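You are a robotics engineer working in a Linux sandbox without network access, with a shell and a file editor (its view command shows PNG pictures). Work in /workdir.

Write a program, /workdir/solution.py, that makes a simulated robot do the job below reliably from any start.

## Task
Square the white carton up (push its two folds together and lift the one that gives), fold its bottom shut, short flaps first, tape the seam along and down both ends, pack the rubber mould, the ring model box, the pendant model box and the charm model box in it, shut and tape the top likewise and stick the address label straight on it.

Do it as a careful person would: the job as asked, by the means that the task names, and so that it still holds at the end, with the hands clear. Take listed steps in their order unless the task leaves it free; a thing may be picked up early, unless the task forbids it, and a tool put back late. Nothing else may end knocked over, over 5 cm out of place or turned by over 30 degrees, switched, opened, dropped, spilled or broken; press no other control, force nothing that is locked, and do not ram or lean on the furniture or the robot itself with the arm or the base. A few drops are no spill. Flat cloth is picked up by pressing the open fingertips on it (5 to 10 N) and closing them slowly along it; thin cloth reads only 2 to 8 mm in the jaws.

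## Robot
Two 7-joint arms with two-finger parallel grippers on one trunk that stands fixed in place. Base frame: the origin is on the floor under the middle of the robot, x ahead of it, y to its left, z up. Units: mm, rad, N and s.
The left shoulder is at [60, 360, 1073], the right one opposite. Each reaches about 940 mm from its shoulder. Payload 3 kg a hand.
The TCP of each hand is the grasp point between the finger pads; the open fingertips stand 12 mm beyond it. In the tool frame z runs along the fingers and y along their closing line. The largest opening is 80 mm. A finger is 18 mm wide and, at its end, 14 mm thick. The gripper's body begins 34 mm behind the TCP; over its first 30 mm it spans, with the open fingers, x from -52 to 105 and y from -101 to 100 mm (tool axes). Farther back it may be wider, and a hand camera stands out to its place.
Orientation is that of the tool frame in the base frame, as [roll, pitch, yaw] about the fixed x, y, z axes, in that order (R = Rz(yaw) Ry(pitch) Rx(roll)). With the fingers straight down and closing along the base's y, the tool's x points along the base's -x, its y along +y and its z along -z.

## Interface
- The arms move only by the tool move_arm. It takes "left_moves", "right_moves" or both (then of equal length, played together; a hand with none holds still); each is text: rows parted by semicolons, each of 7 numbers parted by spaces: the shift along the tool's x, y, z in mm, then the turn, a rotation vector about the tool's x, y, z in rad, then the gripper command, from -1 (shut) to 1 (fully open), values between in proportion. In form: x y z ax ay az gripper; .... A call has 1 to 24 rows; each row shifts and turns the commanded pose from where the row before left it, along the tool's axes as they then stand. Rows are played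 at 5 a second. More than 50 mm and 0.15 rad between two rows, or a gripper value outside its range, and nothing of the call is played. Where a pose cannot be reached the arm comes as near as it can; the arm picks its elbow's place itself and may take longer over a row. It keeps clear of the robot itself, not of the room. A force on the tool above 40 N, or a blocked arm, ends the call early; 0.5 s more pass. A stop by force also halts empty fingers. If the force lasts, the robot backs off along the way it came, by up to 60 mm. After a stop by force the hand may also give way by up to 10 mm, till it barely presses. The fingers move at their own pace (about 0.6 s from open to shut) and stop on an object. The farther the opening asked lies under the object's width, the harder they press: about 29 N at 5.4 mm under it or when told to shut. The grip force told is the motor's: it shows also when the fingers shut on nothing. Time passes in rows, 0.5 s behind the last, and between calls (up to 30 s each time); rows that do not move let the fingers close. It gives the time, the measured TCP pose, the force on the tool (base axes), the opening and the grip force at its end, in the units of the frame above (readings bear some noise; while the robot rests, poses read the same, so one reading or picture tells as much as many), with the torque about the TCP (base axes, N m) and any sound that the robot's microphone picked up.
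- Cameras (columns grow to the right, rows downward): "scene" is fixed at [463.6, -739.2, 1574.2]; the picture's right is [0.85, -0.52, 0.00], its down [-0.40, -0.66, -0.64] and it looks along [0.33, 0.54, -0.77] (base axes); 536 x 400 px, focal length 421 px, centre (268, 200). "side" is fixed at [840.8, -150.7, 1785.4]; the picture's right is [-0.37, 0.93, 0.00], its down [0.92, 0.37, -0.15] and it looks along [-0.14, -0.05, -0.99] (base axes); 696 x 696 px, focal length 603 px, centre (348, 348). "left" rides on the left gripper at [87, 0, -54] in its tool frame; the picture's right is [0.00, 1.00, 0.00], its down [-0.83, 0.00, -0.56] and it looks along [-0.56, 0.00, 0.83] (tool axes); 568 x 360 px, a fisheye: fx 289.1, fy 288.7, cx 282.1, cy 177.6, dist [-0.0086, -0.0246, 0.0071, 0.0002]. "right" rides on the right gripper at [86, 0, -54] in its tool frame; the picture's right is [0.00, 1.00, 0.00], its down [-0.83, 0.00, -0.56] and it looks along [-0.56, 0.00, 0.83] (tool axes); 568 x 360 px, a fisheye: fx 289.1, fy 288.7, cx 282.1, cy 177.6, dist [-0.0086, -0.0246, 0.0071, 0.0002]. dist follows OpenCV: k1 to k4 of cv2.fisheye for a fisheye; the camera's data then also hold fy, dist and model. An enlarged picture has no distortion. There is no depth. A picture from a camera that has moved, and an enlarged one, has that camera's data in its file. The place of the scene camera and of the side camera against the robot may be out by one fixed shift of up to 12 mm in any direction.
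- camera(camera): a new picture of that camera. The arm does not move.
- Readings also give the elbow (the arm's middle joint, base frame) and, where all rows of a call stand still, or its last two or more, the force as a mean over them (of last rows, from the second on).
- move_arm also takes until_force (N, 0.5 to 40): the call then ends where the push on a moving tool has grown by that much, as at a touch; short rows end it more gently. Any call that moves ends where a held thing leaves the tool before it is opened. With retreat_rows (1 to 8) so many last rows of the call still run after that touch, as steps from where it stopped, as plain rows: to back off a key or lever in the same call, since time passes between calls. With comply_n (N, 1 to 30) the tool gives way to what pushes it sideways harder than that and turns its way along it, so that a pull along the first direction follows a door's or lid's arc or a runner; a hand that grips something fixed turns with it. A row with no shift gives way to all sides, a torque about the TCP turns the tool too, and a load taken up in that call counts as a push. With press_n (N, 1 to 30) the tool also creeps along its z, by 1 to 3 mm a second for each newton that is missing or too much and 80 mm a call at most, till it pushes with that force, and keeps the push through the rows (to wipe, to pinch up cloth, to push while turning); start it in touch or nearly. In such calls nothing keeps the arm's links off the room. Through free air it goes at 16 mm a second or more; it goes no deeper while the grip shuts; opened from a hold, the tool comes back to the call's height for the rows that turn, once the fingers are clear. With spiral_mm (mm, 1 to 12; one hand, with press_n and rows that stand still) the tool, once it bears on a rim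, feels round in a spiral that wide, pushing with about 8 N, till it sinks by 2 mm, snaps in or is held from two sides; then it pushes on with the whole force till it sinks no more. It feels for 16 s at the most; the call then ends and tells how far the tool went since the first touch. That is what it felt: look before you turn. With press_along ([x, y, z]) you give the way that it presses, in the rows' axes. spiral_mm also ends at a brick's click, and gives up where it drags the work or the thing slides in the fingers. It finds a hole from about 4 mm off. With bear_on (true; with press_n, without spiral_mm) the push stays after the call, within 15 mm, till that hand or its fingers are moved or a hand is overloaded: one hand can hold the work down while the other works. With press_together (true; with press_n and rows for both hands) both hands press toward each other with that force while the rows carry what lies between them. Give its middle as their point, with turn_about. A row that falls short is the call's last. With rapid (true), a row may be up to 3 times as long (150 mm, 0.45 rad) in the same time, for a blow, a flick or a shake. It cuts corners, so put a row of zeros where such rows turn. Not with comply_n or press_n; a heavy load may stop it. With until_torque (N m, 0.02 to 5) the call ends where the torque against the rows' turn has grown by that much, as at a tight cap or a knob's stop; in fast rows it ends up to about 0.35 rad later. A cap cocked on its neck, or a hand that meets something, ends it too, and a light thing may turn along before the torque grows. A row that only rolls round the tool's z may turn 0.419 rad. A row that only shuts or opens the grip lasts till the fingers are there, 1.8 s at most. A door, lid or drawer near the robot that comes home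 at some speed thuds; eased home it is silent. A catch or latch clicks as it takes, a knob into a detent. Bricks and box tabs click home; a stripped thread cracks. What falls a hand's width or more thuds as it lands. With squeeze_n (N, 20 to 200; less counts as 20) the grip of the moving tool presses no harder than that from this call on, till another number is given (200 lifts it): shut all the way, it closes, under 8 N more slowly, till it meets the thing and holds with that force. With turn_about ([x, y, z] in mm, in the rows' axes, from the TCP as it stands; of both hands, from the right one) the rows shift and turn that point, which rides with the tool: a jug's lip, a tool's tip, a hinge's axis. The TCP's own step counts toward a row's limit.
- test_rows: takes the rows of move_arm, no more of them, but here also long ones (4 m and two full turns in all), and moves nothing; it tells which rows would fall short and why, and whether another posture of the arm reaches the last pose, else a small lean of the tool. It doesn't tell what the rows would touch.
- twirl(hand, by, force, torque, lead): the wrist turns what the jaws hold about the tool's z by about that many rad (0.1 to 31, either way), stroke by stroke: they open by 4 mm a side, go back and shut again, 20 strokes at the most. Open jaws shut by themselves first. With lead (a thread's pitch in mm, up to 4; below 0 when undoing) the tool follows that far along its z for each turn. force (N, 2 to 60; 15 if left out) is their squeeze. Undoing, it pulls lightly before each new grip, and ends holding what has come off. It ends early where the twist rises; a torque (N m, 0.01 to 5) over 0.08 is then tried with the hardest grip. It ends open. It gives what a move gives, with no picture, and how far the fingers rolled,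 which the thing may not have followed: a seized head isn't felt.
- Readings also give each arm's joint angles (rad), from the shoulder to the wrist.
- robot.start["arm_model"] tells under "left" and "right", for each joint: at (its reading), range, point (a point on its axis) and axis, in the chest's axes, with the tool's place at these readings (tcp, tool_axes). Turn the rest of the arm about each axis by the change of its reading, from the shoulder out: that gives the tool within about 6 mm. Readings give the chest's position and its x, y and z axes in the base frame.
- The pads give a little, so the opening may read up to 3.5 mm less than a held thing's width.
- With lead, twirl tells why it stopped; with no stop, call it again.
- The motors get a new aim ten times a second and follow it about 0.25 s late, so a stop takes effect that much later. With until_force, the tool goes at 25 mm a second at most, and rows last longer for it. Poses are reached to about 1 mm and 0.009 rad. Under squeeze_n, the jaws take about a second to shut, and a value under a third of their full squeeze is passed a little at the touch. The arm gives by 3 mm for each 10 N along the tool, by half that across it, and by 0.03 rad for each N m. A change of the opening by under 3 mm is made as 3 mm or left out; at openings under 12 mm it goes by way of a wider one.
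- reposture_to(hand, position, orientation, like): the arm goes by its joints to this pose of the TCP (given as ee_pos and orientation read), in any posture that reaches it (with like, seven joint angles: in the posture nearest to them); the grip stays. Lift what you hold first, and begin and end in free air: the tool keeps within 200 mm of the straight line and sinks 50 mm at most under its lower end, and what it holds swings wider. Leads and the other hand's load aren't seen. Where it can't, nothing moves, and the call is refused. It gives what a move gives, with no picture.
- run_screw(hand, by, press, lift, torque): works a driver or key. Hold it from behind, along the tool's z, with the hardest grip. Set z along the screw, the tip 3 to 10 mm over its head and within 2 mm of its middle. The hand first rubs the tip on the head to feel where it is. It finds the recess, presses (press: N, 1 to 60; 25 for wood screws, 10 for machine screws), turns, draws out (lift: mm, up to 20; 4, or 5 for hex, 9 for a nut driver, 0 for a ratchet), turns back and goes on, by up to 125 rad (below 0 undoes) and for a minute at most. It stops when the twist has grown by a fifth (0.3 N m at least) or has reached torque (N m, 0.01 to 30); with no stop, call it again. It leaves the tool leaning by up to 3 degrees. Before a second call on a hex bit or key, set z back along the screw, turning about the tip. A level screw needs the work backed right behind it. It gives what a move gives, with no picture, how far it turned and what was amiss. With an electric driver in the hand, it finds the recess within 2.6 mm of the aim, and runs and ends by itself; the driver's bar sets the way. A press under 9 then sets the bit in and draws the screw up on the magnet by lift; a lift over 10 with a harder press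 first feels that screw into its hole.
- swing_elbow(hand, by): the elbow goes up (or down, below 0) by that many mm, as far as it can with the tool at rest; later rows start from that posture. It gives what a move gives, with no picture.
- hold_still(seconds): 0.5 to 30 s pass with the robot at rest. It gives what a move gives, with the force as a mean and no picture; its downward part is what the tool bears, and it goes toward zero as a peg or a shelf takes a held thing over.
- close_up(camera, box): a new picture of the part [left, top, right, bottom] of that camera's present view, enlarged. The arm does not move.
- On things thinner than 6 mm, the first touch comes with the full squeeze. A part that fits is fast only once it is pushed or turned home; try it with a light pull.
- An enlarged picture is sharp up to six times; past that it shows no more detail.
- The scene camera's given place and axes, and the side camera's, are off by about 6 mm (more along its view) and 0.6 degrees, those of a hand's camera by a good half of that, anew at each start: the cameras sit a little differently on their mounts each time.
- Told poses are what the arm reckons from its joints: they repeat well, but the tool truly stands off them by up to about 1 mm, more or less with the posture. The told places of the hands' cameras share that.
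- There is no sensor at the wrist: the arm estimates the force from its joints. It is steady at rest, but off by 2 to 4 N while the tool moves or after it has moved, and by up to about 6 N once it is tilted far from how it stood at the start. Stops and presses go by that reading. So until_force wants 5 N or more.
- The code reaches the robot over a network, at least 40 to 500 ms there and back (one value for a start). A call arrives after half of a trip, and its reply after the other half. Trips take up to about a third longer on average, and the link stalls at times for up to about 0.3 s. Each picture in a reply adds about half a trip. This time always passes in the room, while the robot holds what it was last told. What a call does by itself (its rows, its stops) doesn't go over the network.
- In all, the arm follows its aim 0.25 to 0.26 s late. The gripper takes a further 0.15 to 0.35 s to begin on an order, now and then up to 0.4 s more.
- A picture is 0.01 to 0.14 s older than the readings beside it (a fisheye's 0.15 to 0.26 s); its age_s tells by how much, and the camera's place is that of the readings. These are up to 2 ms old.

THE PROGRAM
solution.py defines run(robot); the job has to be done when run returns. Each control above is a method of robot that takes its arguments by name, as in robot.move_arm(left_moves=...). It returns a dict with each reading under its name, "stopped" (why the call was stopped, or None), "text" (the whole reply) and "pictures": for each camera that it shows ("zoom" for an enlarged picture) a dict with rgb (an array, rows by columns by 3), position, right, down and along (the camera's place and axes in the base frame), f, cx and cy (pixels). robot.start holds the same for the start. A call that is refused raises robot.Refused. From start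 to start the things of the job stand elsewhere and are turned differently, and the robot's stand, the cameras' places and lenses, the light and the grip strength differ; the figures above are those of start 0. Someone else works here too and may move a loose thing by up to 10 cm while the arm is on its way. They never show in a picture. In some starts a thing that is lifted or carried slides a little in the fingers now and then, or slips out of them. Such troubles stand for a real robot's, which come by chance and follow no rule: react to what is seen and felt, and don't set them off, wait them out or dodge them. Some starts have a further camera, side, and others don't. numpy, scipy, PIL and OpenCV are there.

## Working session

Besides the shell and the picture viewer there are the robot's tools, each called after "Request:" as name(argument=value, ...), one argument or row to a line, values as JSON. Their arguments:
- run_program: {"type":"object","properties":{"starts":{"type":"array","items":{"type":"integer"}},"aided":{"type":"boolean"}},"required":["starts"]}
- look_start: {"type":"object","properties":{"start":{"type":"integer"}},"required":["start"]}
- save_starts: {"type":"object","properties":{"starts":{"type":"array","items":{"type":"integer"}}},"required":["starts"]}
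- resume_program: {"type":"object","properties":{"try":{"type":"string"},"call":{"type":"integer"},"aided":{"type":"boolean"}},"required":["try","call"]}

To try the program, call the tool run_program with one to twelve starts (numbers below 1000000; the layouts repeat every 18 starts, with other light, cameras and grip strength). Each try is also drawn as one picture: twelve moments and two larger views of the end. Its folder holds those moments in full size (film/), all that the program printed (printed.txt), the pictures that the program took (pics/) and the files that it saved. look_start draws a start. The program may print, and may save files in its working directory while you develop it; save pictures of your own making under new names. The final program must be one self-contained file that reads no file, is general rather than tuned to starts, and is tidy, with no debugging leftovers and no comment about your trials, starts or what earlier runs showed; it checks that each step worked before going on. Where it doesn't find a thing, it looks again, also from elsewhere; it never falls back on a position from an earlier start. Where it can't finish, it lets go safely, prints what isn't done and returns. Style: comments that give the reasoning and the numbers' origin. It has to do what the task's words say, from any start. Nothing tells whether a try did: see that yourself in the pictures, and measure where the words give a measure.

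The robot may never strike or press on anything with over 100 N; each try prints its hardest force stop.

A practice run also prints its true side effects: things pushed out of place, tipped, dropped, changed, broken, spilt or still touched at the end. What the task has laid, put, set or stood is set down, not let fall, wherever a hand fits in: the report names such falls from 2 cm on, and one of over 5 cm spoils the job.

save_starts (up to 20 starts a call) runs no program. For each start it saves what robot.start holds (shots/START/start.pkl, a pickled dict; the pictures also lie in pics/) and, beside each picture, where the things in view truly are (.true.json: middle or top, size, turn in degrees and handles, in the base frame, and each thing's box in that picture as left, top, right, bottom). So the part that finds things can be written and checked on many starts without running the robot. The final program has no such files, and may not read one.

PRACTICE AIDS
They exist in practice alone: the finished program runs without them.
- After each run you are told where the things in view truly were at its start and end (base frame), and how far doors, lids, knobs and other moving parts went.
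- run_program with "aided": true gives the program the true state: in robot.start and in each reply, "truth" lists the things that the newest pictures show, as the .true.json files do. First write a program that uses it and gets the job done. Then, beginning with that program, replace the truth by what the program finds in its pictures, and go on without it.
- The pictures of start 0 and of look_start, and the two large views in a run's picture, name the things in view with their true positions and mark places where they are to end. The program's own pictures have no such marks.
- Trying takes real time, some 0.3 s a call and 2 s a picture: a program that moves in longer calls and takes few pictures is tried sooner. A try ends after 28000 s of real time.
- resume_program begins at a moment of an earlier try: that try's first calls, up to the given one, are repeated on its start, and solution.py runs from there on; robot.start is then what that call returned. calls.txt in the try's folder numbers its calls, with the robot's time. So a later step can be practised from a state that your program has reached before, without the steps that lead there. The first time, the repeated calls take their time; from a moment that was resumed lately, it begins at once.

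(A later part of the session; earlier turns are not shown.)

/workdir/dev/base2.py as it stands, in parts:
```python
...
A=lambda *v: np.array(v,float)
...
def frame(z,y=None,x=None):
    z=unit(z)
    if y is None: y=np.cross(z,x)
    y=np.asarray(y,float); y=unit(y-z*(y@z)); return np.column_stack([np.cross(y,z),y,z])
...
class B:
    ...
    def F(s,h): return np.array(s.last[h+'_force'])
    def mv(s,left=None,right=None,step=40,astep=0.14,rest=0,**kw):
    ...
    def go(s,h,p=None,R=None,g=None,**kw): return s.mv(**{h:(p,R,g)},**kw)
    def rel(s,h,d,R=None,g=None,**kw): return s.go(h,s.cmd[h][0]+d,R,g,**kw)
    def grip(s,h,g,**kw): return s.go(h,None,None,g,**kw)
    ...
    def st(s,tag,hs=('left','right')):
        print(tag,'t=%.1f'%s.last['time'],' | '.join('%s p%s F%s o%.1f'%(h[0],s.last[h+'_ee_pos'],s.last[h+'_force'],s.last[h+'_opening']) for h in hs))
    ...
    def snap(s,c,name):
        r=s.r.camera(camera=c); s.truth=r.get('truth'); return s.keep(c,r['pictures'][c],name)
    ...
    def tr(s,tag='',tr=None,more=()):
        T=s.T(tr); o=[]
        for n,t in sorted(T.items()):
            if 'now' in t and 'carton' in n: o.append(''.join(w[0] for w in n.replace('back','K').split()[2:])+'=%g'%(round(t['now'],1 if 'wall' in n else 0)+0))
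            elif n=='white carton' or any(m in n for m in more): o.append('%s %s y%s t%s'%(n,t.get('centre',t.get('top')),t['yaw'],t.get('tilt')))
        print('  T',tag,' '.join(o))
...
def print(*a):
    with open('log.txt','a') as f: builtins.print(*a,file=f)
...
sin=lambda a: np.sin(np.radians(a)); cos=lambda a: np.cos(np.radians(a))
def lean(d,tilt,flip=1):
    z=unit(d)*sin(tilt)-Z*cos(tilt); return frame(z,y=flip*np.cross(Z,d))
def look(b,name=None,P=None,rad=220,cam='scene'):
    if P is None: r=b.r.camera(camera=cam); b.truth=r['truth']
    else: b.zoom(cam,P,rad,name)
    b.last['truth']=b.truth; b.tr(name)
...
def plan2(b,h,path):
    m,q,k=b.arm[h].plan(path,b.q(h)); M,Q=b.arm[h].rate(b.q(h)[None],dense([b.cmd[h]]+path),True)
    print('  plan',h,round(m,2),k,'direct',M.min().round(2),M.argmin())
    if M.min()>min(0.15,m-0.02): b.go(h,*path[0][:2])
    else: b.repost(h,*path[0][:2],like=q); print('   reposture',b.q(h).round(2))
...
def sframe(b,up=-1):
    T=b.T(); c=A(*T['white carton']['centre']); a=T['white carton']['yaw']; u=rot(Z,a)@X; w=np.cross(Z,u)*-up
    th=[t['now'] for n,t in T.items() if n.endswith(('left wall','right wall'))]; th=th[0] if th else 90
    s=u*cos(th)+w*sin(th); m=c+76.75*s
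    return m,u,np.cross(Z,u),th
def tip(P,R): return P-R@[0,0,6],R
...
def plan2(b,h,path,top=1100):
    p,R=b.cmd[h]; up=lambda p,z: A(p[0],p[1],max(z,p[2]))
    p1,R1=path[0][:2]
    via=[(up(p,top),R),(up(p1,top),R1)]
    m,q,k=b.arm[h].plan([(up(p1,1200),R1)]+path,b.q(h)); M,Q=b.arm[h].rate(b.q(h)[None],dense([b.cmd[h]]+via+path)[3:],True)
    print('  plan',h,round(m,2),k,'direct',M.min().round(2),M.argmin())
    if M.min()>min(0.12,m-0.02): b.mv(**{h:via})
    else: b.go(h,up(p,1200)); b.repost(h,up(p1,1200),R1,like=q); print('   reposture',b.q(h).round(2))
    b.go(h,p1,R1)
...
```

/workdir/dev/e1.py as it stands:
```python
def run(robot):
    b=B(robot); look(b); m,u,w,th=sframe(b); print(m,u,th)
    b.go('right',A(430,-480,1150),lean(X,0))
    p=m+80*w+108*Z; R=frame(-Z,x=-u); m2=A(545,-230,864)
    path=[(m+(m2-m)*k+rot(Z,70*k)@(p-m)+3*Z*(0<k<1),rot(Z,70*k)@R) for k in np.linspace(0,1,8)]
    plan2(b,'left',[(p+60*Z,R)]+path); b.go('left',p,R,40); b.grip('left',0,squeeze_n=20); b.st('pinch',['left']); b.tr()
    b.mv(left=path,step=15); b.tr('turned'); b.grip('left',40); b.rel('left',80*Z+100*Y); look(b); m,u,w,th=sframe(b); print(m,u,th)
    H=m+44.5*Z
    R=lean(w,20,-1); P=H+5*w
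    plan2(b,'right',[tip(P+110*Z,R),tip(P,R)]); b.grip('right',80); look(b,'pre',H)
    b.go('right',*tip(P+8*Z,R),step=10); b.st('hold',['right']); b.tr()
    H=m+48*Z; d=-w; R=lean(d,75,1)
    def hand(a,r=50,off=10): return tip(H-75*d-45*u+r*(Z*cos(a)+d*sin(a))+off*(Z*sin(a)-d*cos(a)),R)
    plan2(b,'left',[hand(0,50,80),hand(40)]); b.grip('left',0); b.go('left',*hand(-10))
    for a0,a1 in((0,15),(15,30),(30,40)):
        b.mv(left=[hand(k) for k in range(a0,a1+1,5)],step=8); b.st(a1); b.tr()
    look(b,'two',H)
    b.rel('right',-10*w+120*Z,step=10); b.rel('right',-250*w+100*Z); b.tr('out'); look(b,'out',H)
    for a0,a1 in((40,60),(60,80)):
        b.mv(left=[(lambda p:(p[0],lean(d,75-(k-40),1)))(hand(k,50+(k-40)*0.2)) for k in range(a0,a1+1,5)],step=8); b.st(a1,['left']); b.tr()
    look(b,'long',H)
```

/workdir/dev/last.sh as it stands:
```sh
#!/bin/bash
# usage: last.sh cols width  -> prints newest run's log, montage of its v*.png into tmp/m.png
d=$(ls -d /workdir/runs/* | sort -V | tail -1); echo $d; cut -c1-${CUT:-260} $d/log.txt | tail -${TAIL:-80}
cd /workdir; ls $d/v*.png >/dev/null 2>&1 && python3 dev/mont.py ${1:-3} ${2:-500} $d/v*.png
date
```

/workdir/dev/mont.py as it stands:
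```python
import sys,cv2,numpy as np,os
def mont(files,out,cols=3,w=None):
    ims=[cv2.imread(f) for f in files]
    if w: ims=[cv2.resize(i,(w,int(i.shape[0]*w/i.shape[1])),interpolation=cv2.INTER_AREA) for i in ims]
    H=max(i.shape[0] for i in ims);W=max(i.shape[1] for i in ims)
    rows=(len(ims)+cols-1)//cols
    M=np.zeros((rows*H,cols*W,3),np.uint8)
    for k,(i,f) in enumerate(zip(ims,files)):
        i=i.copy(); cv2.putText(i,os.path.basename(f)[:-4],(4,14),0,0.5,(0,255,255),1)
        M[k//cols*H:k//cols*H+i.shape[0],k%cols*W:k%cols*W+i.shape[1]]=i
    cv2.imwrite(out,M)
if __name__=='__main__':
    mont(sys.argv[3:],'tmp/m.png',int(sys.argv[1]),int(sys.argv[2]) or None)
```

Request:
resume_program(
  try="028_start13",
  call=77,
  aided=true,
)

```text
start 13: the program ran to its end; ended at 195 s after 31 calls; force stops 0; side effects: none; picture: runs/030_start13/film.png
truly, at the start (base frame, mm): white carton middle [541.0, -111.0, 742.0], turned -96.0 degrees; rubber mould middle [510.0, 80.0, 750.0], turned 19.0 degrees; white carton inside top [500.0, -107.0, 818.0], turned -96.0 degrees; ring model box middle [417.0, 76.0, 758.0], turned 2.0 degrees; pendant model box middle [506.0, 281.0, 755.0], turned 59.0 degrees; charm model box middle [623.0, 258.0, 755.0], turned -105.0 degrees; address label middle [719.0, 113.0, 815.0], turned -61.0 degrees; white carton left wall middle [544.0, -81.0, 748.0], turned to 2.0 degrees (shut 90.0, open 0.0); white carton back wall middle [526.0, -261.0, 751.0], turned to 178.0 degrees (shut 90.0, open 0.0); white carton front top flap middle [627.0, -120.0, 742.0], turned to 0.0 degrees (shut 90.0, open 0.0); white carton left top flap middle [626.0, -90.0, 748.0], turned to 0.0 degrees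 (shut 90.0, open 0.0); white carton back top flap middle [612.0, -269.0, 751.0], turned to 0.0 degrees (shut 90.0, open 0.0); white carton front bottom flap middle [456.0, -103.0, 742.0], turned to 0.0 degrees (shut 90.0, open 0.0); white carton left bottom flap middle [462.0, -73.0, 748.0], turned to 0.0 degrees (shut 90.0, open 0.0); white carton back bottom flap middle [440.0, -252.0, 751.0], turned to 0.0 degrees (shut 90.0, open 0.0); white carton right wall middle [523.0, -291.0, 744.0], turned to 2.0 degrees (shut 90.0, open 0.0)
truly, at the end (base frame, mm): white carton middle [450.0, -234.0, 864.0], turned -90.0 degrees; rubber mould middle [510.0, 80.0, 750.0], turned 19.0 degrees; white carton inside top [527.0, -234.0, 906.0], turned -90.0 degrees; ring model box middle [417.0, 76.0, 758.0], turned 2.0 degrees; pendant model box middle [506.0, 281.0, 755.0], turned 59.0 degrees; charm model box middle [623.0, 258.0, 755.0], turned -105.0 degrees; address label middle [719.0, 113.0, 815.0], turned -61.0 degrees; white carton left bottom flap middle [526.0, -167.0, 920.0], turned to 71.3 degrees (shut 90.0, open 0.0); white carton front bottom flap middle [449.0, -234.0, 950.0], turned to -1.4 degrees (shut 90.0, open 0.0); white carton back bottom flap middle [607.0, -242.0, 950.0], turned to -4.5 degrees (shut 90.0, open 0.0); white carton left wall middle [528.0, -131.0, 864.0], turned to 86.9 degrees (shut 90.0, open 0.0); white carton back wall middle [604.0, -242.0, 864.0], turned to 93.1 degrees (shut 90.0, open 0.0); white carton right bottom flap middle [528.0, -309.0, 920.0], turned to 71.6 degrees (shut 90.0, open 0.0); white carton left top flap middle [528.0, -131.0, 782.0], turned to -0.9 degrees (shut 90.0, open 0.0); white carton right wall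 middle [526.0, -345.0, 864.0], turned to 86.9 degrees (shut 90.0, open 0.0); white carton front top flap middle [451.0, -234.0, 778.0], turned to 0.4 degrees (shut 90.0, open 0.0)
truly, parts that move: white carton left wall turns from 90 (shut) to 0 (open) degrees: 2 at the start, 2 to 87.4 on the way, 86.9 at the end; white carton back wall turns from 90 (shut) to 0 (open) degrees: 178 at the start, 92.6 to 178 on the way, 93.1 at the end; white carton front top flap turns from 90 (shut) to 0 (open) degrees: 0 at the start, 0 to 0.4 on the way, 0.4 at the end; white carton left top flap turns from 90 (shut) to 0 (open) degrees: 0 at the start, -0.9 to 0 on the way, -0.9 at the end; white carton back top flap turns from 90 (shut) to 0 (open) degrees: 0 at the start, 0 to 0.6 on the way, 0.6 at the end; white carton front bottom flap turns from 90 (shut) to 0 (open) degrees: 0 at the start, -1.5 to 0 on the way, -1.4 at the end; white carton left bottom flap turns from 90 (shut) to 0 (open) degrees: 0 at the start, 0 to 91.2 on the way, 71.3 at the end; white carton back bottom flap turns from 90 (shut) to 0 (open) degrees: 0 at the start, -4.5 to 0 on the way, -4.5 at the end
```

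```bash
cd /workdir; CUT=160 dev/last.sh 4 400
```

```text
/workdir/runs/030_start13
  T None white carton [450.0, -234.0, 864.0] y-90.0 t90 Kbf=-4 Kw=92.6 fbf=-2 ftf=0 lbf=91 ltf=-1 lw=87.4 rbf=72 rw=87.4
[ 526.67099123 -237.48160934  864.        ] [ 0. -1.  0.] 87.4
  plan left -4.66 6 direct -4.49 6
   ! left hand out of reach, approached as far as the arm can : row 13 (row 13: joint 6 at its end (1 is at the shoulder); short by 11.0 mm and 0.105 rad)
   ! left hand out of reach, approached as far as the arm can : row 1 (row 1: joint 6 at its end (1 is at the shoulder); short by 14.0 mm and 0.105 rad)
   ! left hand out of reach, approached as far as the arm can : row 1 (row 1: joint 5, 6 at its end (1 is at the shoulder); short by 16.0 mm and 0.105 rad)
pinch t=163.1 l p[562.7, -91.6, 1126.9] F[0.6, 1.5, 3.1] o0.0
  T  white carton [450.0, -234.0, 864.0] y-90.0 t90 Kbf=-4 Ktf=0 Kw=92.6 fbf=-2 lbf=91 ltf=-1 lw=87.4 rbf=72 rw=87.4
   ! left hand out of reach, approached as far as the arm can : row 1 (row 1: joint 5, 6 at its end (1 is at the shoulder); short by 12.0 mm and 0.087 rad)
  T turned white carton [450.0, -234.0, 864.0] y-90.0 t90 Kbf=-4 Ktf=0 Kw=92.6 fbf=-2 lbf=91 ltf=-1 lw=87.4 rbf=72 rw=87.4
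   ! left hand out of reach, approached as far as the arm can : row 2 (row 2: joint 5, 6 at its end (1 is at the shoulder); short by 11.0 mm and 0.017 rad)
  T None white carton [450.0, -234.0, 864.0] y-90.0 t90 Kbf=-4 Kw=92.6 fbf=-2 lbf=91 ltf=-1 lw=87.4 rbf=72 rtf=0 rw=87.4
[ 526.67099123 -237.48160934  864.        ] [ 0. -1.  0.] 87.4
  plan right 0.74 1 direct -0.75 6
   reposture [ 1.6  -0.92 -0.92  2.21 -0.96  1.38 -2.21]
  T pre white carton [450.0, -234.0, 864.0] y-90.0 t90 Kbf=-4 Ktf=0 Kw=92.6 fbf=-2 ftf=0 lbf=91 lw=87.4 rbf=72 rw=87.4
hold t=178.7 r p[529.5, -237.1, 923.8] F[-0.8, 1.4, 4.3] o80.0
  T  white carton [451.0, -234.0, 864.0] y-90.0 t90 Kbf=-4 Ktf=0 Kw=92.6 fbf=-2 ftf=0 lbf=91 lw=87.4 rbf=91 rw=87.4
  plan left -2.04 4 direct -1.57 5
   ! left hand out of reach, approached as far as the arm can : row 2 (row 2: joint 5, 6 at its end (1 is at the shoulder); short by 13.0 mm and 0.122 rad)
   ! left hand out of reach, approached as far as the arm can : row 1 (row 1: joint 5, 6 at its end (1 is at the shoulder); short by 17.0 mm and 0.122 rad)
   ! left hand out of reach, approached as far as the arm can : row 1 (row 1: joint 5, 6 at its end (1 is at the shoulder); short by 14.0 mm and 0.122 rad)
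   ! left hand out of reach, approached as far as the arm can : row 1 (row 1: joint 5, 6 at its end (1 is at the shoulder); short by 6.0 mm and 0.052 rad)
15 t=185.1 l p[562.6, -52.3, 1147.5] F[0.9, 0.8, 2.9] o0.0 | r p[529.5, -237.0, 923.6] F[-0.1, 1.6, 3.7] o80.0
  T  white carton [451.0, -234.0, 864.0] y-90.0 t90 Kbf=-4 Ktf=0 Kw=92.6 fbf=-2 ftf=0 lbf=91 lw=87.4 rbf=91 rw=87.4
   ! left hand out of reach, approached as far as the arm can : row 1 (row 1: joint 5, 6 at its end (1 is at the shoulder); short by 7.0 mm and 0.07 rad)
30 t=186.0 l p[562.2, -52.6, 1146.2] F[1.8, 0.3, 1.9] o0.0 | r p[529.5, -237.0, 923.6] F[0.1, 1.6, 3.7] o80.0
  T  white carton [451.0, -234.0, 864.0] y-90.0 t90 Kbf=-4 Ktf=0 Kw=92.6 fbf=-2 ftf=0 lbf=91 lw=87.4 rbf=91 rw=87.4
   ! left hand out of reach, approached as far as the arm can : row 1 (row 1: joint 5, 6 at its end (1 is at the shoulder); short by 5.0 mm and 0.052 rad)
40 t=186.8 l p[562.0, -53.1, 1143.6] F[1.2, 3.8, 3.6] o0.0 | r p[529.5, -237.0, 923.6] F[-0.6, 1.1, 4.0] o80.0
  T  white carton [451.0, -234.0, 864.0] y-90.0 t90 Kbf=-4 Ktf=1 Kw=92.6 fbf=-2 ftf=0 lbf=91 lw=87.4 rbf=91 rw=87.4
  T two white carton [451.0, -234.0, 864.0] y-90.0 t90 Kbf=-4 Ktf=1 Kw=92.6 fbf=-2 ftf=0 lbf=91 lw=87.4 rbf=91 rw=87.4
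  T out white carton [450.0, -234.0, 864.0] y-90.0 t90 Kbf=-4 Kw=93.1 fbf=-1 ftf=0 lbf=71 ltf=-1 lw=86.9 rbf=72 rw=86.9
  T out white carton [450.0, -234.0, 864.0] y-90.0 t90 Kbf=-4 Kw=93.1 fbf=-1 ftf=0 lbf=71 ltf=-1 lw=86.9 rbf=72 rw=86.9
   ! left hand out of reach, approached as far as the arm can : row 1 (row 1: joint 5, 6 at its end (1 is at the shoulder); short by 5.0 mm and 0.052 rad)
60 t=193.7 l p[561.5, -53.6, 1140.6] F[3.0, 1.5, 1.9] o0.0
  T  white carton [450.0, -234.0, 864.0] y-90.0 t90 Kbf=-4 Kw=93.1 fbf=-1 ftf=0 lbf=71 ltf=-1 lw=86.9 rbf=72 rw=86.9
   ! left hand out of reach, approached as far as the arm can : row 1 (row 1: joint 5, 6 at its end (1 is at the shoulder); short by 5.0 mm and 0.052 rad)
80 t=194.5 l p[560.7, -54.8, 1138.2] F[-0.1, 2.0, 4.1] o0.0
  T  white carton [450.0, -234.0, 864.0] y-90.0 t90 Kbf=-4 Kw=93.1 fbf=-1 ftf=0 lbf=71 ltf=-1 lw=86.9 rbf=72 rw=86.9
  T long white carton [450.0, -234.0, 864.0] y-90.0 t90 Kbf=-4 Kw=93.1 fbf=-1 ftf=0 lbf=71 ltf=-1 lw=86.9 rbf=72 rw=86.9
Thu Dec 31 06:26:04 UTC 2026
```

View /workdir/tmp/m.png

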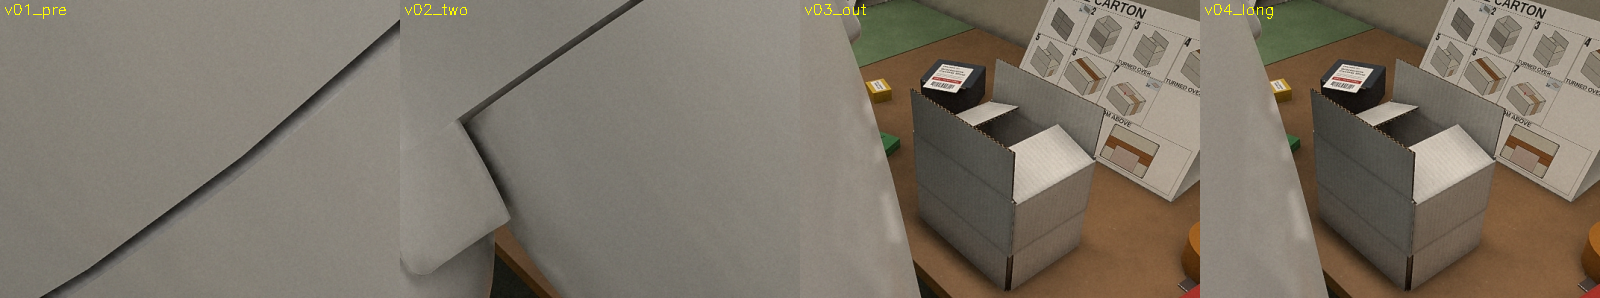

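```bash
cd /workdir; python3 - <<'E'
s=open('dev/base2.py').read()
s=s.replace("""    if M.min()>min(0.12,m-0.02): b.mv(**{h:via})""","""    assert max(m,M.min())>-0.15
    if M.min()>min(0.12,m-0.02): b.mv(**{h:via})""")
open('dev/base2.py','w').write(s)
s=open('dev/e1.py').read()
s=s.replace("""    b.go('right',A(430,-480,1150),lean(X,0))
    p=m+80*w+108*Z; R=frame(-Z,x=-u); m2=A(545,-230,864)""","""    p=m-78*w+108*Z; R=frame(-Z,x=-u); m2=A(545,-140,864)""")
s=s.replace("""plan2(b,'left',[(p+60*Z,R)]+path); b.go('left',p,R,40); b.grip('left',0,squeeze_n=20); b.st('pinch',['left']); b.tr()
    b.mv(left=path,step=15); b.tr('turned'); b.grip('left',40); b.rel('left',80*Z+100*Y);""","""plan2(b,'right',[(p+60*Z,R)]+path); b.grip('right',40); b.go('right',p,R,40); b.grip('right',0); b.st('pinch',['right']); b.tr()
    b.rel('left',150*Y); b.mv(right=path,step=15); b.tr('turned'); b.grip('right',40); b.rel('right',80*Z);""")
s=s.replace("look(b,'pre',H)","look(b,'pre',H,cam='side')").replace("look(b,'two',H)","look(b,'two',H,cam='side')")
open('dev/e1.py','w').write(s)
E
cat dev/base2.py dev/e1.py > solution.py
```

```text
(no output)
```

Request:
resume_program(
  try="028_start13",
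  call=77,
  aided=true,
)

```text
start 13: the program ran to its end; ended at 201 s after 34 calls; force stops 0; side effects: none; picture: runs/031_start13/film.png
truly, at the start (base frame, mm): white carton middle [541.0, -111.0, 742.0], turned -96.0 degrees; rubber mould middle [510.0, 80.0, 750.0], turned 19.0 degrees; white carton inside top [500.0, -107.0, 818.0], turned -96.0 degrees; ring model box middle [417.0, 76.0, 758.0], turned 2.0 degrees; pendant model box middle [506.0, 281.0, 755.0], turned 59.0 degrees; charm model box middle [623.0, 258.0, 755.0], turned -105.0 degrees; address label middle [719.0, 113.0, 815.0], turned -61.0 degrees; white carton left wall middle [544.0, -81.0, 748.0], turned to 2.0 degrees (shut 90.0, open 0.0); white carton back wall middle [526.0, -261.0, 751.0], turned to 178.0 degrees (shut 90.0, open 0.0); white carton front top flap middle [627.0, -120.0, 742.0], turned to 0.0 degrees (shut 90.0, open 0.0); white carton left top flap middle [626.0, -90.0, 748.0], turned to 0.0 degrees (shut 90.0, open 0.0); white carton back top flap middle [612.0, -269.0, 751.0], turned to 0.0 degrees (shut 90.0, open 0.0); white carton front bottom flap middle [456.0, -103.0, 742.0], turned to 0.0 degrees (shut 90.0, open 0.0); white carton left bottom flap middle [462.0, -73.0, 748.0], turned to 0.0 degrees (shut 90.0, open 0.0); white carton back bottom flap middle [440.0, -252.0, 751.0], turned to 0.0 degrees (shut 90.0, open 0.0); white carton right wall middle [523.0, -291.0, 744.0], turned to 2.0 degrees (shut 90.0, open 0.0)
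truly, at the end (base frame, mm): white carton middle [514.0, -277.0, 864.0], turned -11.0 degrees; rubber mould middle [510.0, 80.0, 750.0], turned 19.0 degrees; white carton inside top [529.0, -201.0, 906.0], turned -11.0 degrees; ring model box middle [417.0, 76.0, 758.0], turned 2.0 degrees; pendant model box middle [506.0, 281.0, 755.0], turned 59.0 degrees; charm model box middle [623.0, 258.0, 755.0], turned -105.0 degrees; address label middle [719.0, 113.0, 815.0], turned -61.0 degrees; white carton back bottom flap middle [550.0, -129.0, 950.0], turned to 2.0 degrees (shut 90.0, open 0.0); white carton back wall middle [550.0, -127.0, 864.0], turned to 92.6 degrees (shut 90.0, open 0.0); white carton left bottom flap middle [460.0, -189.0, 926.0], turned to 62.0 degrees (shut 90.0, open 0.0); white carton left wall middle [427.0, -181.0, 864.0], turned to 87.4 degrees (shut 90.0, open 0.0); white carton right bottom flap middle [600.0, -214.0, 910.0], turned to 87.2 degrees (shut 90.0, open 0.0); white carton back top flap middle [550.0, -127.0, 778.0], turned to -0.7 degrees (shut 90.0, open 0.0); white carton front bottom flap middle [514.0, -277.0, 950.0], turned to -0.3 degrees (shut 90.0, open 0.0); white carton right wall middle [637.0, -223.0, 864.0], turned to 87.4 degrees (shut 90.0, open 0.0); white carton left top flap middle [426.0, -181.0, 782.0], turned to -0.9 degrees (shut 90.0, open 0.0)
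truly, parts that move: white carton left wall turns from 90 (shut) to 0 (open) degrees: 2 at the start, 2 to 87.4 on the way, 87.4 at the end; white carton back wall turns from 90 (shut) to 0 (open) degrees: 178 at the start, 92.6 to 178 on the way, 92.6 at the end; white carton front top flap turns from 90 (shut) to 0 (open) degrees: 0 at the start, -0.1 to 3.1 on the way, 3.1 at the end; white carton left top flap turns from 90 (shut) to 0 (open) degrees: 0 at the start, -0.9 to 0 on the way, -0.9 at the end; white carton back top flap turns from 90 (shut) to 0 (open) degrees: 0 at the start, -0.7 to 0.9 on the way, -0.7 at the end; white carton front bottom flap turns from 90 (shut) to 0 (open) degrees: 0 at the start, -1.5 to 0.3 on the way, -0.3 at the end; white carton left bottom flap turns from 90 (shut) to 0 (open) degrees: 0 at the start, 0 to 91.3 on the way, 62 at the end; white carton back bottom flap turns from 90 (shut) to 0 (open) degrees: 0 at the start, -4.5 to 14.1 on the way, 2 at the end
```

```bash
cd /workdir; CUT=160 dev/last.sh 4 400
```

```text
/workdir/runs/031_start13
  T None white carton [450.0, -234.0, 864.0] y-90.0 t90 Kbf=-4 Kw=92.6 fbf=-2 ftf=0 lbf=91 ltf=-1 lw=87.4 rbf=72 rw=87.4
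[ 526.67099123 -237.48160934  864.        ] [ 0. -1.  0.] 87.4
  plan right 0.46 6 direct 0.45 6
pinch t=158.4 r p[447.7, -236.8, 972.9] F[-1.2, 0.1, 0.6] o3.2
  T  white carton [448.0, -234.0, 864.0] y-90.0 t90 Kbf=-4 Kw=92.6 fbf=0 ftf=0 lbf=86 ltf=-1 lw=87.4 rbf=72 rw=87.4
  T turned white carton [515.0, -212.0, 864.0] y-20.0 t90 Kbf=-4 Kw=92.6 fbf=0 ftf=0 lbf=84 ltf=-1 lw=87.4 rbf=72 rw=87.4
  T None white carton [515.0, -212.0, 864.0] y-20.0 t90 Kbf=-4 Kw=92.7 fbf=0 ftf=0 lbf=74 lw=87.3 rbf=72 rtf=0 rw=87.3
[ 544.61828875 -141.19520163  864.        ] [ 0.93969262 -0.34202014  0.        ] 87.3
  plan right 0.26 6 direct 0.08 6
   reposture [-0.89 -0.5   1.01  2.02  0.77  1.31  1.84]
  T pre white carton [515.0, -212.0, 864.0] y-20.0 t90 Kbf=-4 Ktf=1 Kw=92.7 fbf=0 ftf=0 lbf=74 lw=87.3 rbf=72 rw=87.3
hold t=176.3 r p[545.9, -140.3, 922.8] F[-0.1, 0.2, 3.2] o79.8
  T  white carton [514.0, -212.0, 864.0] y-20.0 t90 Kbf=-4 Ktf=1 Kw=92.6 fbf=0 ftf=0 lbf=91 lw=87.4 rbf=91 rw=87.4
  plan left 0.51 9 direct -2.01 6
   reposture [ 0.26  0.12 -0.    1.88  1.3   1.54 -2.01]
15 t=188.3 l p[529.3, -50.0, 964.4] F[4.6, 7.4, 2.8] o0.0 | r p[545.6, -142.0, 923.6] F[-2.2, -3.2, 4.7] o80.0
  T  white carton [513.0, -214.0, 864.0] y-20.0 t89 Kbf=9 Ktf=1 Kw=92.6 fbf=0 ftf=0 lbf=91 lw=87.4 rbf=91 rw=87.4
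30 t=189.8 l p[524.5, -63.8, 963.2] F[5.7, 7.9, 6.0] o0.0 | r p[545.4, -141.1, 923.1] F[-0.9, -2.0, 3.2] o80.0
  T  white carton [514.0, -229.0, 864.0] y-17.0 t90 Kbf=8 Ktf=1 Kw=92.6 fbf=0 ftf=2 lbf=91 lw=87.4 rbf=91 rw=87.4
40 t=191.0 l p[522.4, -70.3, 961.4] F[6.4, 8.4, 9.8] o0.0 | r p[545.4, -141.3, 923.1] F[-0.9, -2.7, 2.8] o80.0
  T  white carton [514.0, -231.0, 864.0] y-17.0 t90 Kbf=14 Ktf=0 Kw=92.6 fbf=0 ftf=3 lbf=91 lw=87.4 rbf=91 rw=87.4
  T two white carton [514.0, -231.0, 864.0] y-17.0 t90 Kbf=14 Ktf=0 Kw=92.6 fbf=0 ftf=3 lbf=91 lw=87.4 rbf=91 rw=87.4
  T out white carton [515.0, -246.0, 864.0] y-15.0 t90 Kbf=2 Ktf=-1 Kw=92.6 fbf=0 lbf=62 ltf=-1 lw=87.4 rbf=87 rw=87.4
  T out white carton [515.0, -246.0, 864.0] y-15.0 t90 Kbf=2 Ktf=-1 Kw=92.6 fbf=0 lbf=62 ltf=-1 lw=87.4 rbf=87 rw=87.4
60 t=198.7 l p[515.0, -88.8, 949.9] F[1.7, 3.5, 2.8] o0.0
  T  white carton [514.0, -264.0, 864.0] y-13.0 t90 Kbf=2 Ktf=-1 Kw=92.6 fbf=0 lbf=62 ltf=-1 lw=87.4 rbf=87 rw=87.4
80 t=200.3 l p[509.8, -102.0, 934.3] F[1.7, 1.8, 2.9] o0.0
  T  white carton [514.0, -277.0, 864.0] y-11.0 t90 Kbf=2 Ktf=-1 Kw=92.6 fbf=0 lbf=62 ltf=-1 lw=87.4 rbf=87 rw=87.4
  T long white carton [514.0, -277.0, 864.0] y-11.0 t90 Kbf=2 Ktf=-1 Kw=92.6 fbf=0 lbf=62 ltf=-1 lw=87.4 rbf=87 rw=87.4
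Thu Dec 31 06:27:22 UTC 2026
```

View /workdir/tmp/m.png

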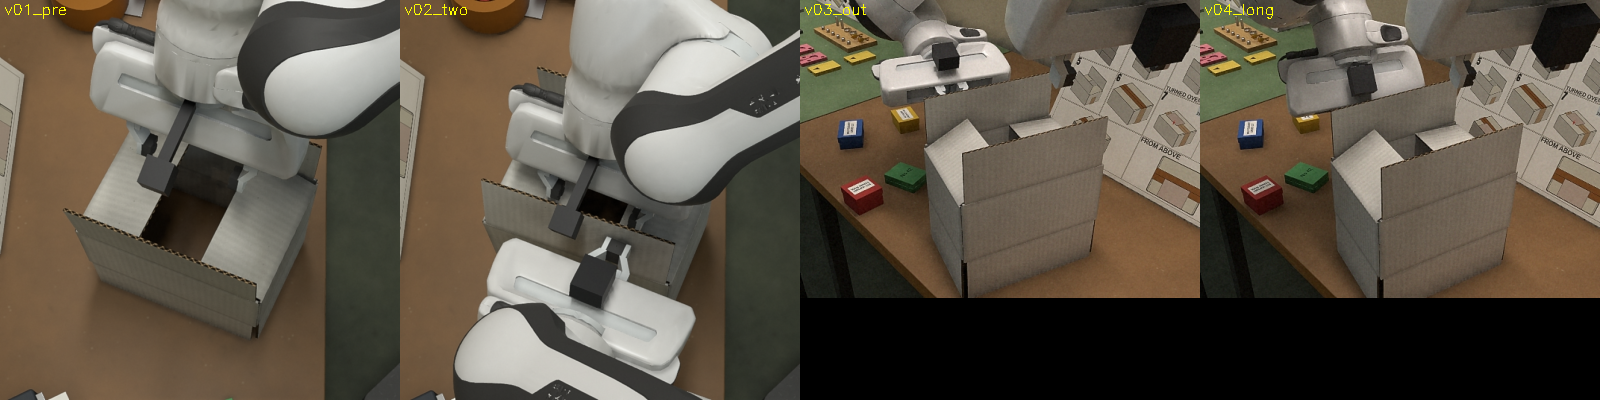

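```bash
cd /workdir; sed -n 78,92p runs/031*/calls.txt | tr '\n' ';'
cat > dev/e1.py <<'E'
def run(robot):
    b=B(robot); look(b,cam='side'); m,u,w,th=sframe(b); print(m,u,th)
    H=m+44.5*Z
    R=lean(-w,8,-1); P=H-42*w
    plan2(b,'right',[tip(P+110*Z,R),tip(P,R)]); b.grip('right',80)
    b.go('right',*tip(P-8*Z,R),step=10); b.st('hold',['right']); b.tr()
    H=m+48*Z
    def hand(d,a,r=62,off=8):
        R=lean(d,np.interp(a,[40,90],[70,35]),1)
        return H-75*d+r*(Z*cos(a)+d*sin(a))+off*(Z*sin(a)-d*cos(a))-R@[0,0,8],R
    d=-w
    plan2(b,'left',[hand(d,0,62,80),hand(d,40),hand(d,90)]); b.grip('left',70); b.go('left',*hand(d,-10))
    for a0,a1 in((0,20),(20,38)):
        b.mv(left=[hand(d,k,62-k/10) for k in np.linspace(a0,a1,5)],step=8); b.st(a1); b.tr()
    look(b,'two',H,cam='side')
    b.rel('right',120*Z,step=10); b.rel('right',-200*w+60*Z); b.tr('out')
    for a0,a1 in((40,60),(60,80),(80,92)):
        b.mv(left=[hand(d,k,58-(k-40)/5) for k in np.linspace(a0,a1,5)],step=8); b.st(a1,['left']); b.tr()
    d=w
    plan2(b,'right',[hand(d,0,62,80),hand(d,40),hand(d,90)]); b.grip('right',70); look(b,'one',H,cam='side'); m,u,w,th=sframe(b); H=m+48*Z; d=w
    b.go('right',*hand(d,-10))
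    for a0,a1 in((0,20),(20,40),(40,60),(60,80),(80,90)):
        b.mv(right=[hand(d,k,62-k/6) for k in np.linspace(a0,a1,5)],step=8); b.st(a1); b.tr()
    look(b,'long',H,cam='side')
    b.mv(right=[hand(w,k,62-k/6) for k in range(90,10,-10)]+[hand(w,10,150,100)],left=[hand(-w,k,62-k/6) for k in range(90,10,-10)]+[hand(-w,10,150,100)]); look(b,'rel',H,cam='side')
E
cat dev/base2.py dev/e1.py > solution.py
```

```text
78 149.9 s camera;79 153.6 s move_arm;80 154.7 s move_arm;81 156.1 s move_arm;82 157.2 s move_arm;83 158.4 s move_arm;84 159.8 s move_arm;85 163.5 s move_arm;86 164.7 s move_arm;87 165.8 s move_arm;88 165.9 s camera;89 167.5 s move_arm;90 170.1 s reposture_to;91 171.8 s move_arm;92 173.0 s move_arm;
```

Request:
resume_program(
  try="031_start13",
  call=87,
  aided=true,
)

```text
start 13: the program ran to its end; ended at 216 s after 32 calls; force stops 3, the hardest at 48 N; side effects: pc carton back bottom is still touched; pc carton front bottom is still touched; picture: runs/032_start13/film.png
truly, at the start (base frame, mm): white carton middle [541.0, -111.0, 742.0], turned -96.0 degrees; rubber mould middle [510.0, 80.0, 750.0], turned 19.0 degrees; white carton inside top [500.0, -107.0, 818.0], turned -96.0 degrees; ring model box middle [417.0, 76.0, 758.0], turned 2.0 degrees; pendant model box middle [506.0, 281.0, 755.0], turned 59.0 degrees; charm model box middle [623.0, 258.0, 755.0], turned -105.0 degrees; address label middle [719.0, 113.0, 815.0], turned -61.0 degrees; white carton left wall middle [544.0, -81.0, 748.0], turned to 2.0 degrees (shut 90.0, open 0.0); white carton back wall middle [526.0, -261.0, 751.0], turned to 178.0 degrees (shut 90.0, open 0.0); white carton front top flap middle [627.0, -120.0,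 742.0], turned to 0.0 degrees (shut 90.0, open 0.0); white carton left top flap middle [626.0, -90.0, 748.0], turned to 0.0 degrees (shut 90.0, open 0.0); white carton back top flap middle [612.0, -269.0, 751.0], turned to 0.0 degrees (shut 90.0, open 0.0); white carton front bottom flap middle [456.0, -103.0, 742.0], turned to 0.0 degrees (shut 90.0, open 0.0); white carton left bottom flap middle [462.0, -73.0, 748.0], turned to 0.0 degrees (shut 90.0, open 0.0); white carton back bottom flap middle [440.0, -252.0, 751.0], turned to 0.0 degrees (shut 90.0, open 0.0); white carton right wall middle [523.0, -291.0, 744.0], turned to 2.0 degrees (shut 90.0, open 0.0)
truly, at the end (base frame, mm): white carton middle [513.0, -227.0, 865.0], turned -20.0 degrees; rubber mould middle [510.0, 80.0, 750.0], turned 19.0 degrees; ring model box middle [417.0, 76.0, 758.0], turned 2.0 degrees; pendant model box middle [506.0, 281.0, 755.0], turned 59.0 degrees; charm model box middle [623.0, 258.0, 755.0], turned -105.0 degrees; address label middle [719.0, 113.0, 815.0], turned -61.0 degrees; white carton front bottom flap middle [513.0, -226.0, 951.0], turned to 1.5 degrees (shut 90.0, open 0.0); white carton back bottom flap middle [568.0, -86.0, 950.0], turned to 4.7 degrees (shut 90.0, open 0.0); white carton back wall middle [569.0, -84.0, 864.0], turned to 91.3 degrees (shut 90.0, open 0.0); white carton right bottom flap middle [607.0, -179.0, 921.0], turned to 71.5 degrees (shut 90.0, open 0.0); white carton left bottom flap middle [472.0, -130.0, 926.0], turned to 62.0 degrees (shut 90.0, open 0.0); white carton right wall middle [641.0, -192.0, 864.0], turned to 88.7 degrees (shut 90.0, open 0.0); white carton back top flap middle [568.0, -85.0, 778.0], turned to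 1.8 degrees (shut 90.0, open 0.0); white carton front top flap middle [513.0, -226.0, 778.0], turned to 1.4 degrees (shut 90.0, open 0.0); white carton left wall middle [441.0, -118.0, 864.0], turned to 88.7 degrees (shut 90.0, open 0.0); white carton right top flap middle [641.0, -193.0, 782.0], turned to -0.0 degrees (shut 90.0, open 0.0)
truly, parts that move: white carton left wall turns from 90 (shut) to 0 (open) degrees: 2 at the start, 2 to 90.5 on the way, 88.7 at the end; white carton back wall turns from 90 (shut) to 0 (open) degrees: 178 at the start, 89.6 to 178 on the way, 91.3 at the end; white carton front top flap turns from 90 (shut) to 0 (open) degrees: 0 at the start, -0.1 to 5.4 on the way, 1.4 at the end; white carton left top flap turns from 90 (shut) to 0 (open) degrees: 0 at the start, -0.9 to 0 on the way, -0.9 at the end; white carton back top flap turns from 90 (shut) to 0 (open) degrees: 0 at the start, -0.4 to 6.8 on the way, 1.8 at the end; white carton front bottom flap turns from 90 (shut) to 0 (open) degrees: 0 at the start, -1.5 to 6.8 on the way, 1.5 at the end; white carton left bottom flap turns from 90 (shut) to 0 (open) degrees: 0 at the start, 0 to 108.7 on the way, 62 at the end; white carton back bottom flap turns from 90 (shut) to 0 (open) degrees: 0 at the start, -4.5 to 17.1 on the way, 4.7 at the end
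```

```bash
cd /workdir; CUT=160 dev/last.sh 4 400
```

```text
/workdir/runs/032_start13
  T None white carton [515.0, -212.0, 864.0] y-20.0 t90 Kbf=-4 Kw=92.7 fbf=0 ftf=0 lbf=74 lw=87.3 rbf=72 rtf=0 rw=87.3
[ 544.61828875 -141.19520163  864.        ] [ 0.93969262 -0.34202014  0.        ] 87.3
  plan right 0.67 9 direct 0.65 9
hold t=175.0 r p[530.5, -178.7, 908.4] F[-1.1, 1.9, 5.1] o80.0
  T  white carton [514.0, -212.0, 864.0] y-20.0 t90 Kbf=-4 Kw=92.7 fbf=0 ftf=0 lbf=105 lw=87.3 rbf=107 rtf=0 rw=87.3
  plan left 0.5 9 direct -2.35 6
   reposture [-0.53  0.38  0.97  1.71  0.96  1.31 -1.85]
20 t=186.4 l p[569.2, -72.4, 974.1] F[4.2, 6.6, 6.0] o70.0 | r p[530.0, -180.2, 907.8] F[-1.4, -3.2, 5.2] o80.0
  T  white carton [513.0, -213.0, 864.0] y-20.0 t90 Kbf=15 Kw=92.7 fbf=0 ftf=1 lbf=106 lw=87.3 rbf=108 rtf=0 rw=87.3
38 t=188.1 l p[563.7, -87.8, 966.4] F[5.6, 7.4, 7.4] o70.0 | r p[529.7, -180.2, 907.6] F[-2.0, -3.2, 4.6] o80.0
  T  white carton [509.0, -226.0, 863.0] y-20.0 t87 Kbf=17 Ktf=1 Kw=92.7 fbf=0 ftf=5 lbf=109 lw=87.3 rbf=110 rw=87.3
  T two white carton [509.0, -226.0, 863.0] y-20.0 t87 Kbf=17 Ktf=1 Kw=92.7 fbf=0 ftf=5 lbf=109 lw=87.3 rbf=110 rw=87.3
  T out white carton [505.0, -245.0, 864.0] y-20.0 t90 Kbf=6 Ktf=1 Kw=92.4 fbf=1 lbf=62 ltf=-1 lw=87.6 rbf=87 rw=87.6
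60 t=195.5 l p[556.9, -103.5, 950.2] F[3.9, 4.0, 4.4] o70.0
  T  white carton [499.0, -260.0, 864.0] y-20.0 t90 Kbf=6 Ktf=0 Kw=92.4 fbf=1 lbf=62 ltf=-1 lw=87.6 rbf=87 rw=87.6
80 t=197.3 l p[555.1, -109.2, 934.6] F[3.0, 2.8, 2.9] o70.0
  T  white carton [497.0, -267.0, 864.0] y-20.0 t90 Kbf=6 Ktf=0 Kw=92.4 fbf=1 lbf=62 ltf=-1 lw=87.6 rbf=87 rw=87.6
92 t=198.9 l p[554.9, -110.1, 924.5] F[0.6, 3.7, 3.9] o70.0
  T  white carton [496.0, -269.0, 864.0] y-20.0 t90 Kbf=6 Ktf=0 Kw=92.4 fbf=1 lbf=62 ltf=-1 lw=87.6 rbf=87 rw=87.6
  plan right 0.56 7 direct 0.56 3
  T one white carton [496.0, -269.0, 864.0] y-20.0 t90 Kbf=6 Ktf=0 Kw=92.4 fbf=1 lbf=62 ltf=-1 lw=87.6 rbf=87 rw=87.6
20 t=207.4 l p[558.1, -105.2, 925.3] F[4.3, 11.0, 2.2] o70.0 | r p[500.6, -267.5, 973.2] F[-4.5, -9.3, 1.5] o70.0
  T  white carton [503.0, -274.0, 892.0] y-20.0 t101 Kbf=5 Ktf=0 Kw=89.6 fbf=7 ftf=1 lbf=62 lw=90.4 rbf=72 rw=90.4
40 t=209.0 l p[564.2, -96.5, 924.2] F[10.6, 28.1, -0.5] o70.0 | r p[505.5, -259.3, 965.4] F[-10.4, -26.9, 7.9] o70.0
  T  white carton [506.0, -264.0, 894.0] y-20.0 t103 Kbf=5 Ktf=4 Kw=89.6 fbf=7 ftf=1 lbf=62 lw=90.5 rbf=72 rw=90.5
   STOP stopped in row 5 (right hand): the force on the tool passed its limit at 43 N (the reading
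60 t=210.5 l p[567.4, -90.4, 923.9] F[0.7, 5.4, 3.6] o70.0 | r p[507.0, -257.8, 960.6] F[-1.7, -2.0, 0.2] o70.0
  T  white carton [502.0, -257.0, 898.0] y-20.0 t104 Kbf=6 Ktf=2 Kw=90.9 fbf=4 ftf=1 lbf=62 lw=89.1 rbf=72 rw=89.1
   STOP stopped in row 8 (right hand): the force on the tool passed its limit at 40 N (the reading
80 t=212.7 l p[576.7, -75.4, 922.6] F[0.7, 4.4, 3.1] o70.0 | r p[510.4, -246.5, 944.5] F[-0.8, -2.9, -1.0] o70.0
  T  white carton [508.0, -240.0, 895.0] y-20.0 t103 Kbf=7 Ktf=5 Kw=90.7 fbf=2 ftf=1 lbf=62 lw=89.3 rbf=72 rw=89.3
90 t=214.7 l p[582.7, -67.1, 922.7] F[9.2, 21.6, 3.1] o70.0 | r p[513.7, -237.2, 927.9] F[-9.2, -22.0, 3.1] o70.0
  T  white carton [514.0, -225.0, 874.0] y-20.0 t94 Kbf=7 Ktf=7 Kw=90.7 fbf=2 ftf=1 lbf=62 lw=89.3 rbf=72 rw=89.3
  T long white carton [514.0, -225.0, 874.0] y-20.0 t94 Kbf=7 Ktf=7 Kw=90.7 fbf=2 ftf=1 lbf=62 lw=89.3 rbf=72 rw=89.3
   STOP stopped in row 2 (left hand): the force on the tool passed its limit at 48 N (the readings
  T rel white carton [513.0, -227.0, 864.0] y-20.0 t90 Kbf=5 Ktf=2 Kw=91.3 fbf=2 ftf=1 lbf=62 lw=88.7 rbf=72 rw=88.7
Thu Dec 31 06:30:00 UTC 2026
```

View /workdir/tmp/m.png

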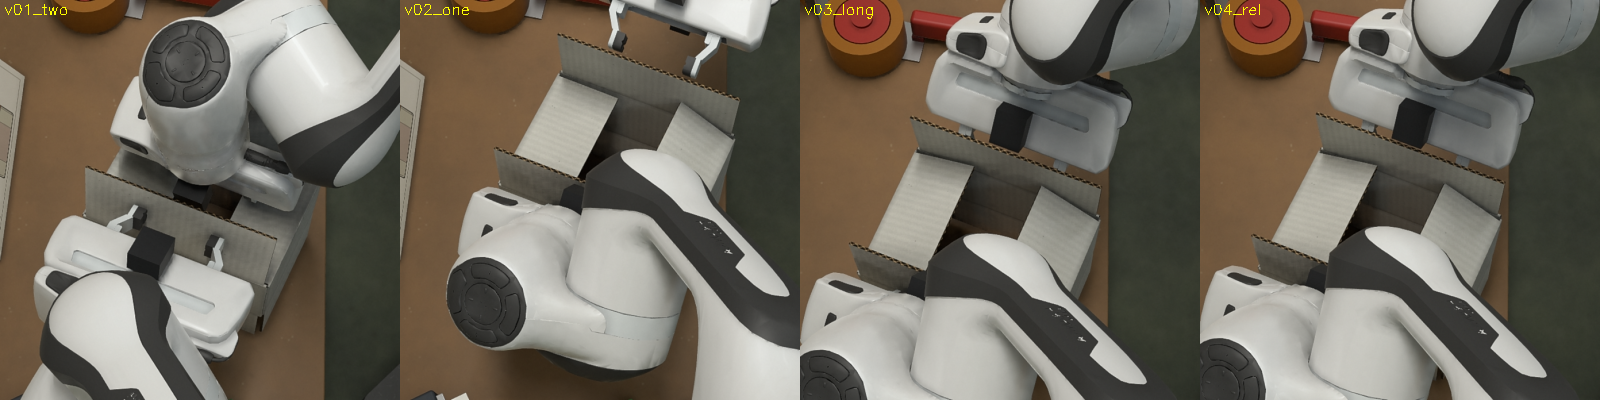

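```bash
cd /workdir; sed -n 88,100p runs/032*/calls.txt | tr '\n' ';'
cat > dev/e1.py <<'E'
def run(robot):
    b=B(robot); look(b,cam='side'); m,u,w,th=sframe(b); print(m,u,th)
    H=m+48*Z; d=-w
    def edge(a,r): 
        R=lean(d,45,1)
        return H-76.7*d+r*(Z*cos(a)+d*sin(a))-R@[0,0,13],R
    b.rel('left',40*Z); b.go('left',*edge(-4,100)); b.go('left',*edge(-4,82)); b.st('free'); 
    for r in(78,76,74,72,70):
        b.go('left',*edge(-4,r)); b.st(r,['left'])
        if b.F('left')[2]>12: break
    for a in range(0,41,4):
        b.go('left',*edge(a,r),step=3); b.st(a); b.tr()
        if b.F('left')[2]>25: break
    look(b,'two',H,cam='side'); b.snap('left','l')
E
cat dev/base2.py dev/e1.py > solution.py
```

```text
88 165.9 s camera;89 169.6 s move_arm;90 170.7 s move_arm;91 172.0 s move_arm;92 175.0 s move_arm;93 176.0 s move_arm;94 180.9 s reposture_to;95 182.7 s move_arm;96 183.5 s move_arm;97 184.6 s move_arm;98 186.4 s move_arm;99 188.1 s move_arm;100 188.3 s camera;
```

Request:
resume_program(
  try="032_start13",
  call=96,
  aided=true,
)

```text
start 13: the program ran to its end; ended at 204 s after 23 calls; force stops 0; side effects: pc carton left bottom is still touched; pc carton back bottom is still touched; pc carton right bottom is still touched; picture: runs/033_start13/film.png
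truly, at the start (base frame, mm): white carton middle [541.0, -111.0, 742.0], turned -96.0 degrees; rubber mould middle [510.0, 80.0, 750.0], turned 19.0 degrees; white carton inside top [500.0, -107.0, 818.0], turned -96.0 degrees; ring model box middle [417.0, 76.0, 758.0], turned 2.0 degrees; pendant model box middle [506.0, 281.0, 755.0], turned 59.0 degrees; charm model box middle [623.0, 258.0, 755.0], turned -105.0 degrees; address label middle [719.0, 113.0, 815.0], turned -61.0 degrees; white carton left wall middle [544.0, -81.0, 748.0], turned to 2.0 degrees (shut 90.0, open 0.0); white carton back wall middle [526.0, -261.0, 751.0], turned to 178.0 degrees (shut 90.0, open 0.0); white carton front top flap middle [627.0, -120.0, 742.0], turned to 0.0 degrees (shut 90.0, open 0.0); white carton left top flap middle [626.0, -90.0, 748.0], turned to 0.0 degrees (shut 90.0, open 0.0); white carton back top flap middle [612.0, -269.0, 751.0], turned to 0.0 degrees (shut 90.0, open 0.0); white carton front bottom flap middle [456.0, -103.0, 742.0], turned to 0.0 degrees (shut 90.0, open 0.0); white carton left bottom flap middle [462.0, -73.0, 748.0], turned to 0.0 degrees (shut 90.0, open 0.0); white carton back bottom flap middle [440.0, -252.0, 751.0], turned to 0.0 degrees (shut 90.0, open 0.0); white carton right wall middle [523.0, -291.0, 744.0], turned to 2.0 degrees (shut 90.0, open 0.0)
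truly, at the end (base frame, mm): white carton middle [514.0, -213.0, 864.0], turned -20.0 degrees; rubber mould middle [510.0, 80.0, 750.0], turned 19.0 degrees; ring model box middle [417.0, 76.0, 758.0], turned 2.0 degrees; pendant model box middle [506.0, 281.0, 755.0], turned 59.0 degrees; charm model box middle [623.0, 258.0, 755.0], turned -105.0 degrees; address label middle [719.0, 113.0, 815.0], turned -61.0 degrees; white carton back bottom flap middle [564.0, -93.0, 942.0], turned to 39.6 degrees (shut 90.0, open 0.0); white carton front bottom flap middle [514.0, -213.0, 950.0], turned to -0.2 degrees (shut 90.0, open 0.0); white carton left bottom flap middle [477.0, -119.0, 898.0], turned to 105.7 degrees (shut 90.0, open 0.0); white carton right bottom flap middle [610.0, -164.0, 897.0], turned to 107.7 degrees (shut 90.0, open 0.0); white carton back wall middle [573.0, -71.0, 864.0], turned to 92.7 degrees (shut 90.0, open 0.0); white carton right wall middle [644.0, -178.0, 864.0], turned to 87.3 degrees (shut 90.0, open 0.0); white carton left wall middle [443.0, -105.0, 864.0], turned to 87.3 degrees (shut 90.0, open 0.0); white carton front top flap middle [514.0, -212.0, 778.0], turned to 0.6 degrees (shut 90.0, open 0.0); white carton right top flap middle [644.0, -178.0, 782.0], turned to -0.0 degrees (shut 90.0, open 0.0); white carton left top flap middle [442.0, -105.0, 782.0], turned to -0.9 degrees (shut 90.0, open 0.0)
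truly, parts that move: white carton left wall turns from 90 (shut) to 0 (open) degrees: 2 at the start, 2 to 87.3 on the way, 87.3 at the end; white carton back wall turns from 90 (shut) to 0 (open) degrees: 178 at the start, 92.7 to 178 on the way, 92.7 at the end; white carton front top flap turns from 90 (shut) to 0 (open) degrees: 0 at the start, -0.1 to 0.6 on the way, 0.6 at the end; white carton left top flap turns from 90 (shut) to 0 (open) degrees: 0 at the start, -0.9 to 0 on the way, -0.9 at the end; white carton back top flap turns from 90 (shut) to 0 (open) degrees: 0 at the start, 0 to 0 on the way, 0 at the end; white carton front bottom flap turns from 90 (shut) to 0 (open) degrees: 0 at the start, -0.2 to 0 on the way, -0.2 at the end; white carton left bottom flap turns from 90 (shut) to 0 (open) degrees: 0 at the start, 0 to 105.7 on the way, 105.7 at the end; white carton back bottom flap turns from 90 (shut) to 0 (open) degrees: 0 at the start, -4.5 to 39.6 on the way, 39.6 at the end
```

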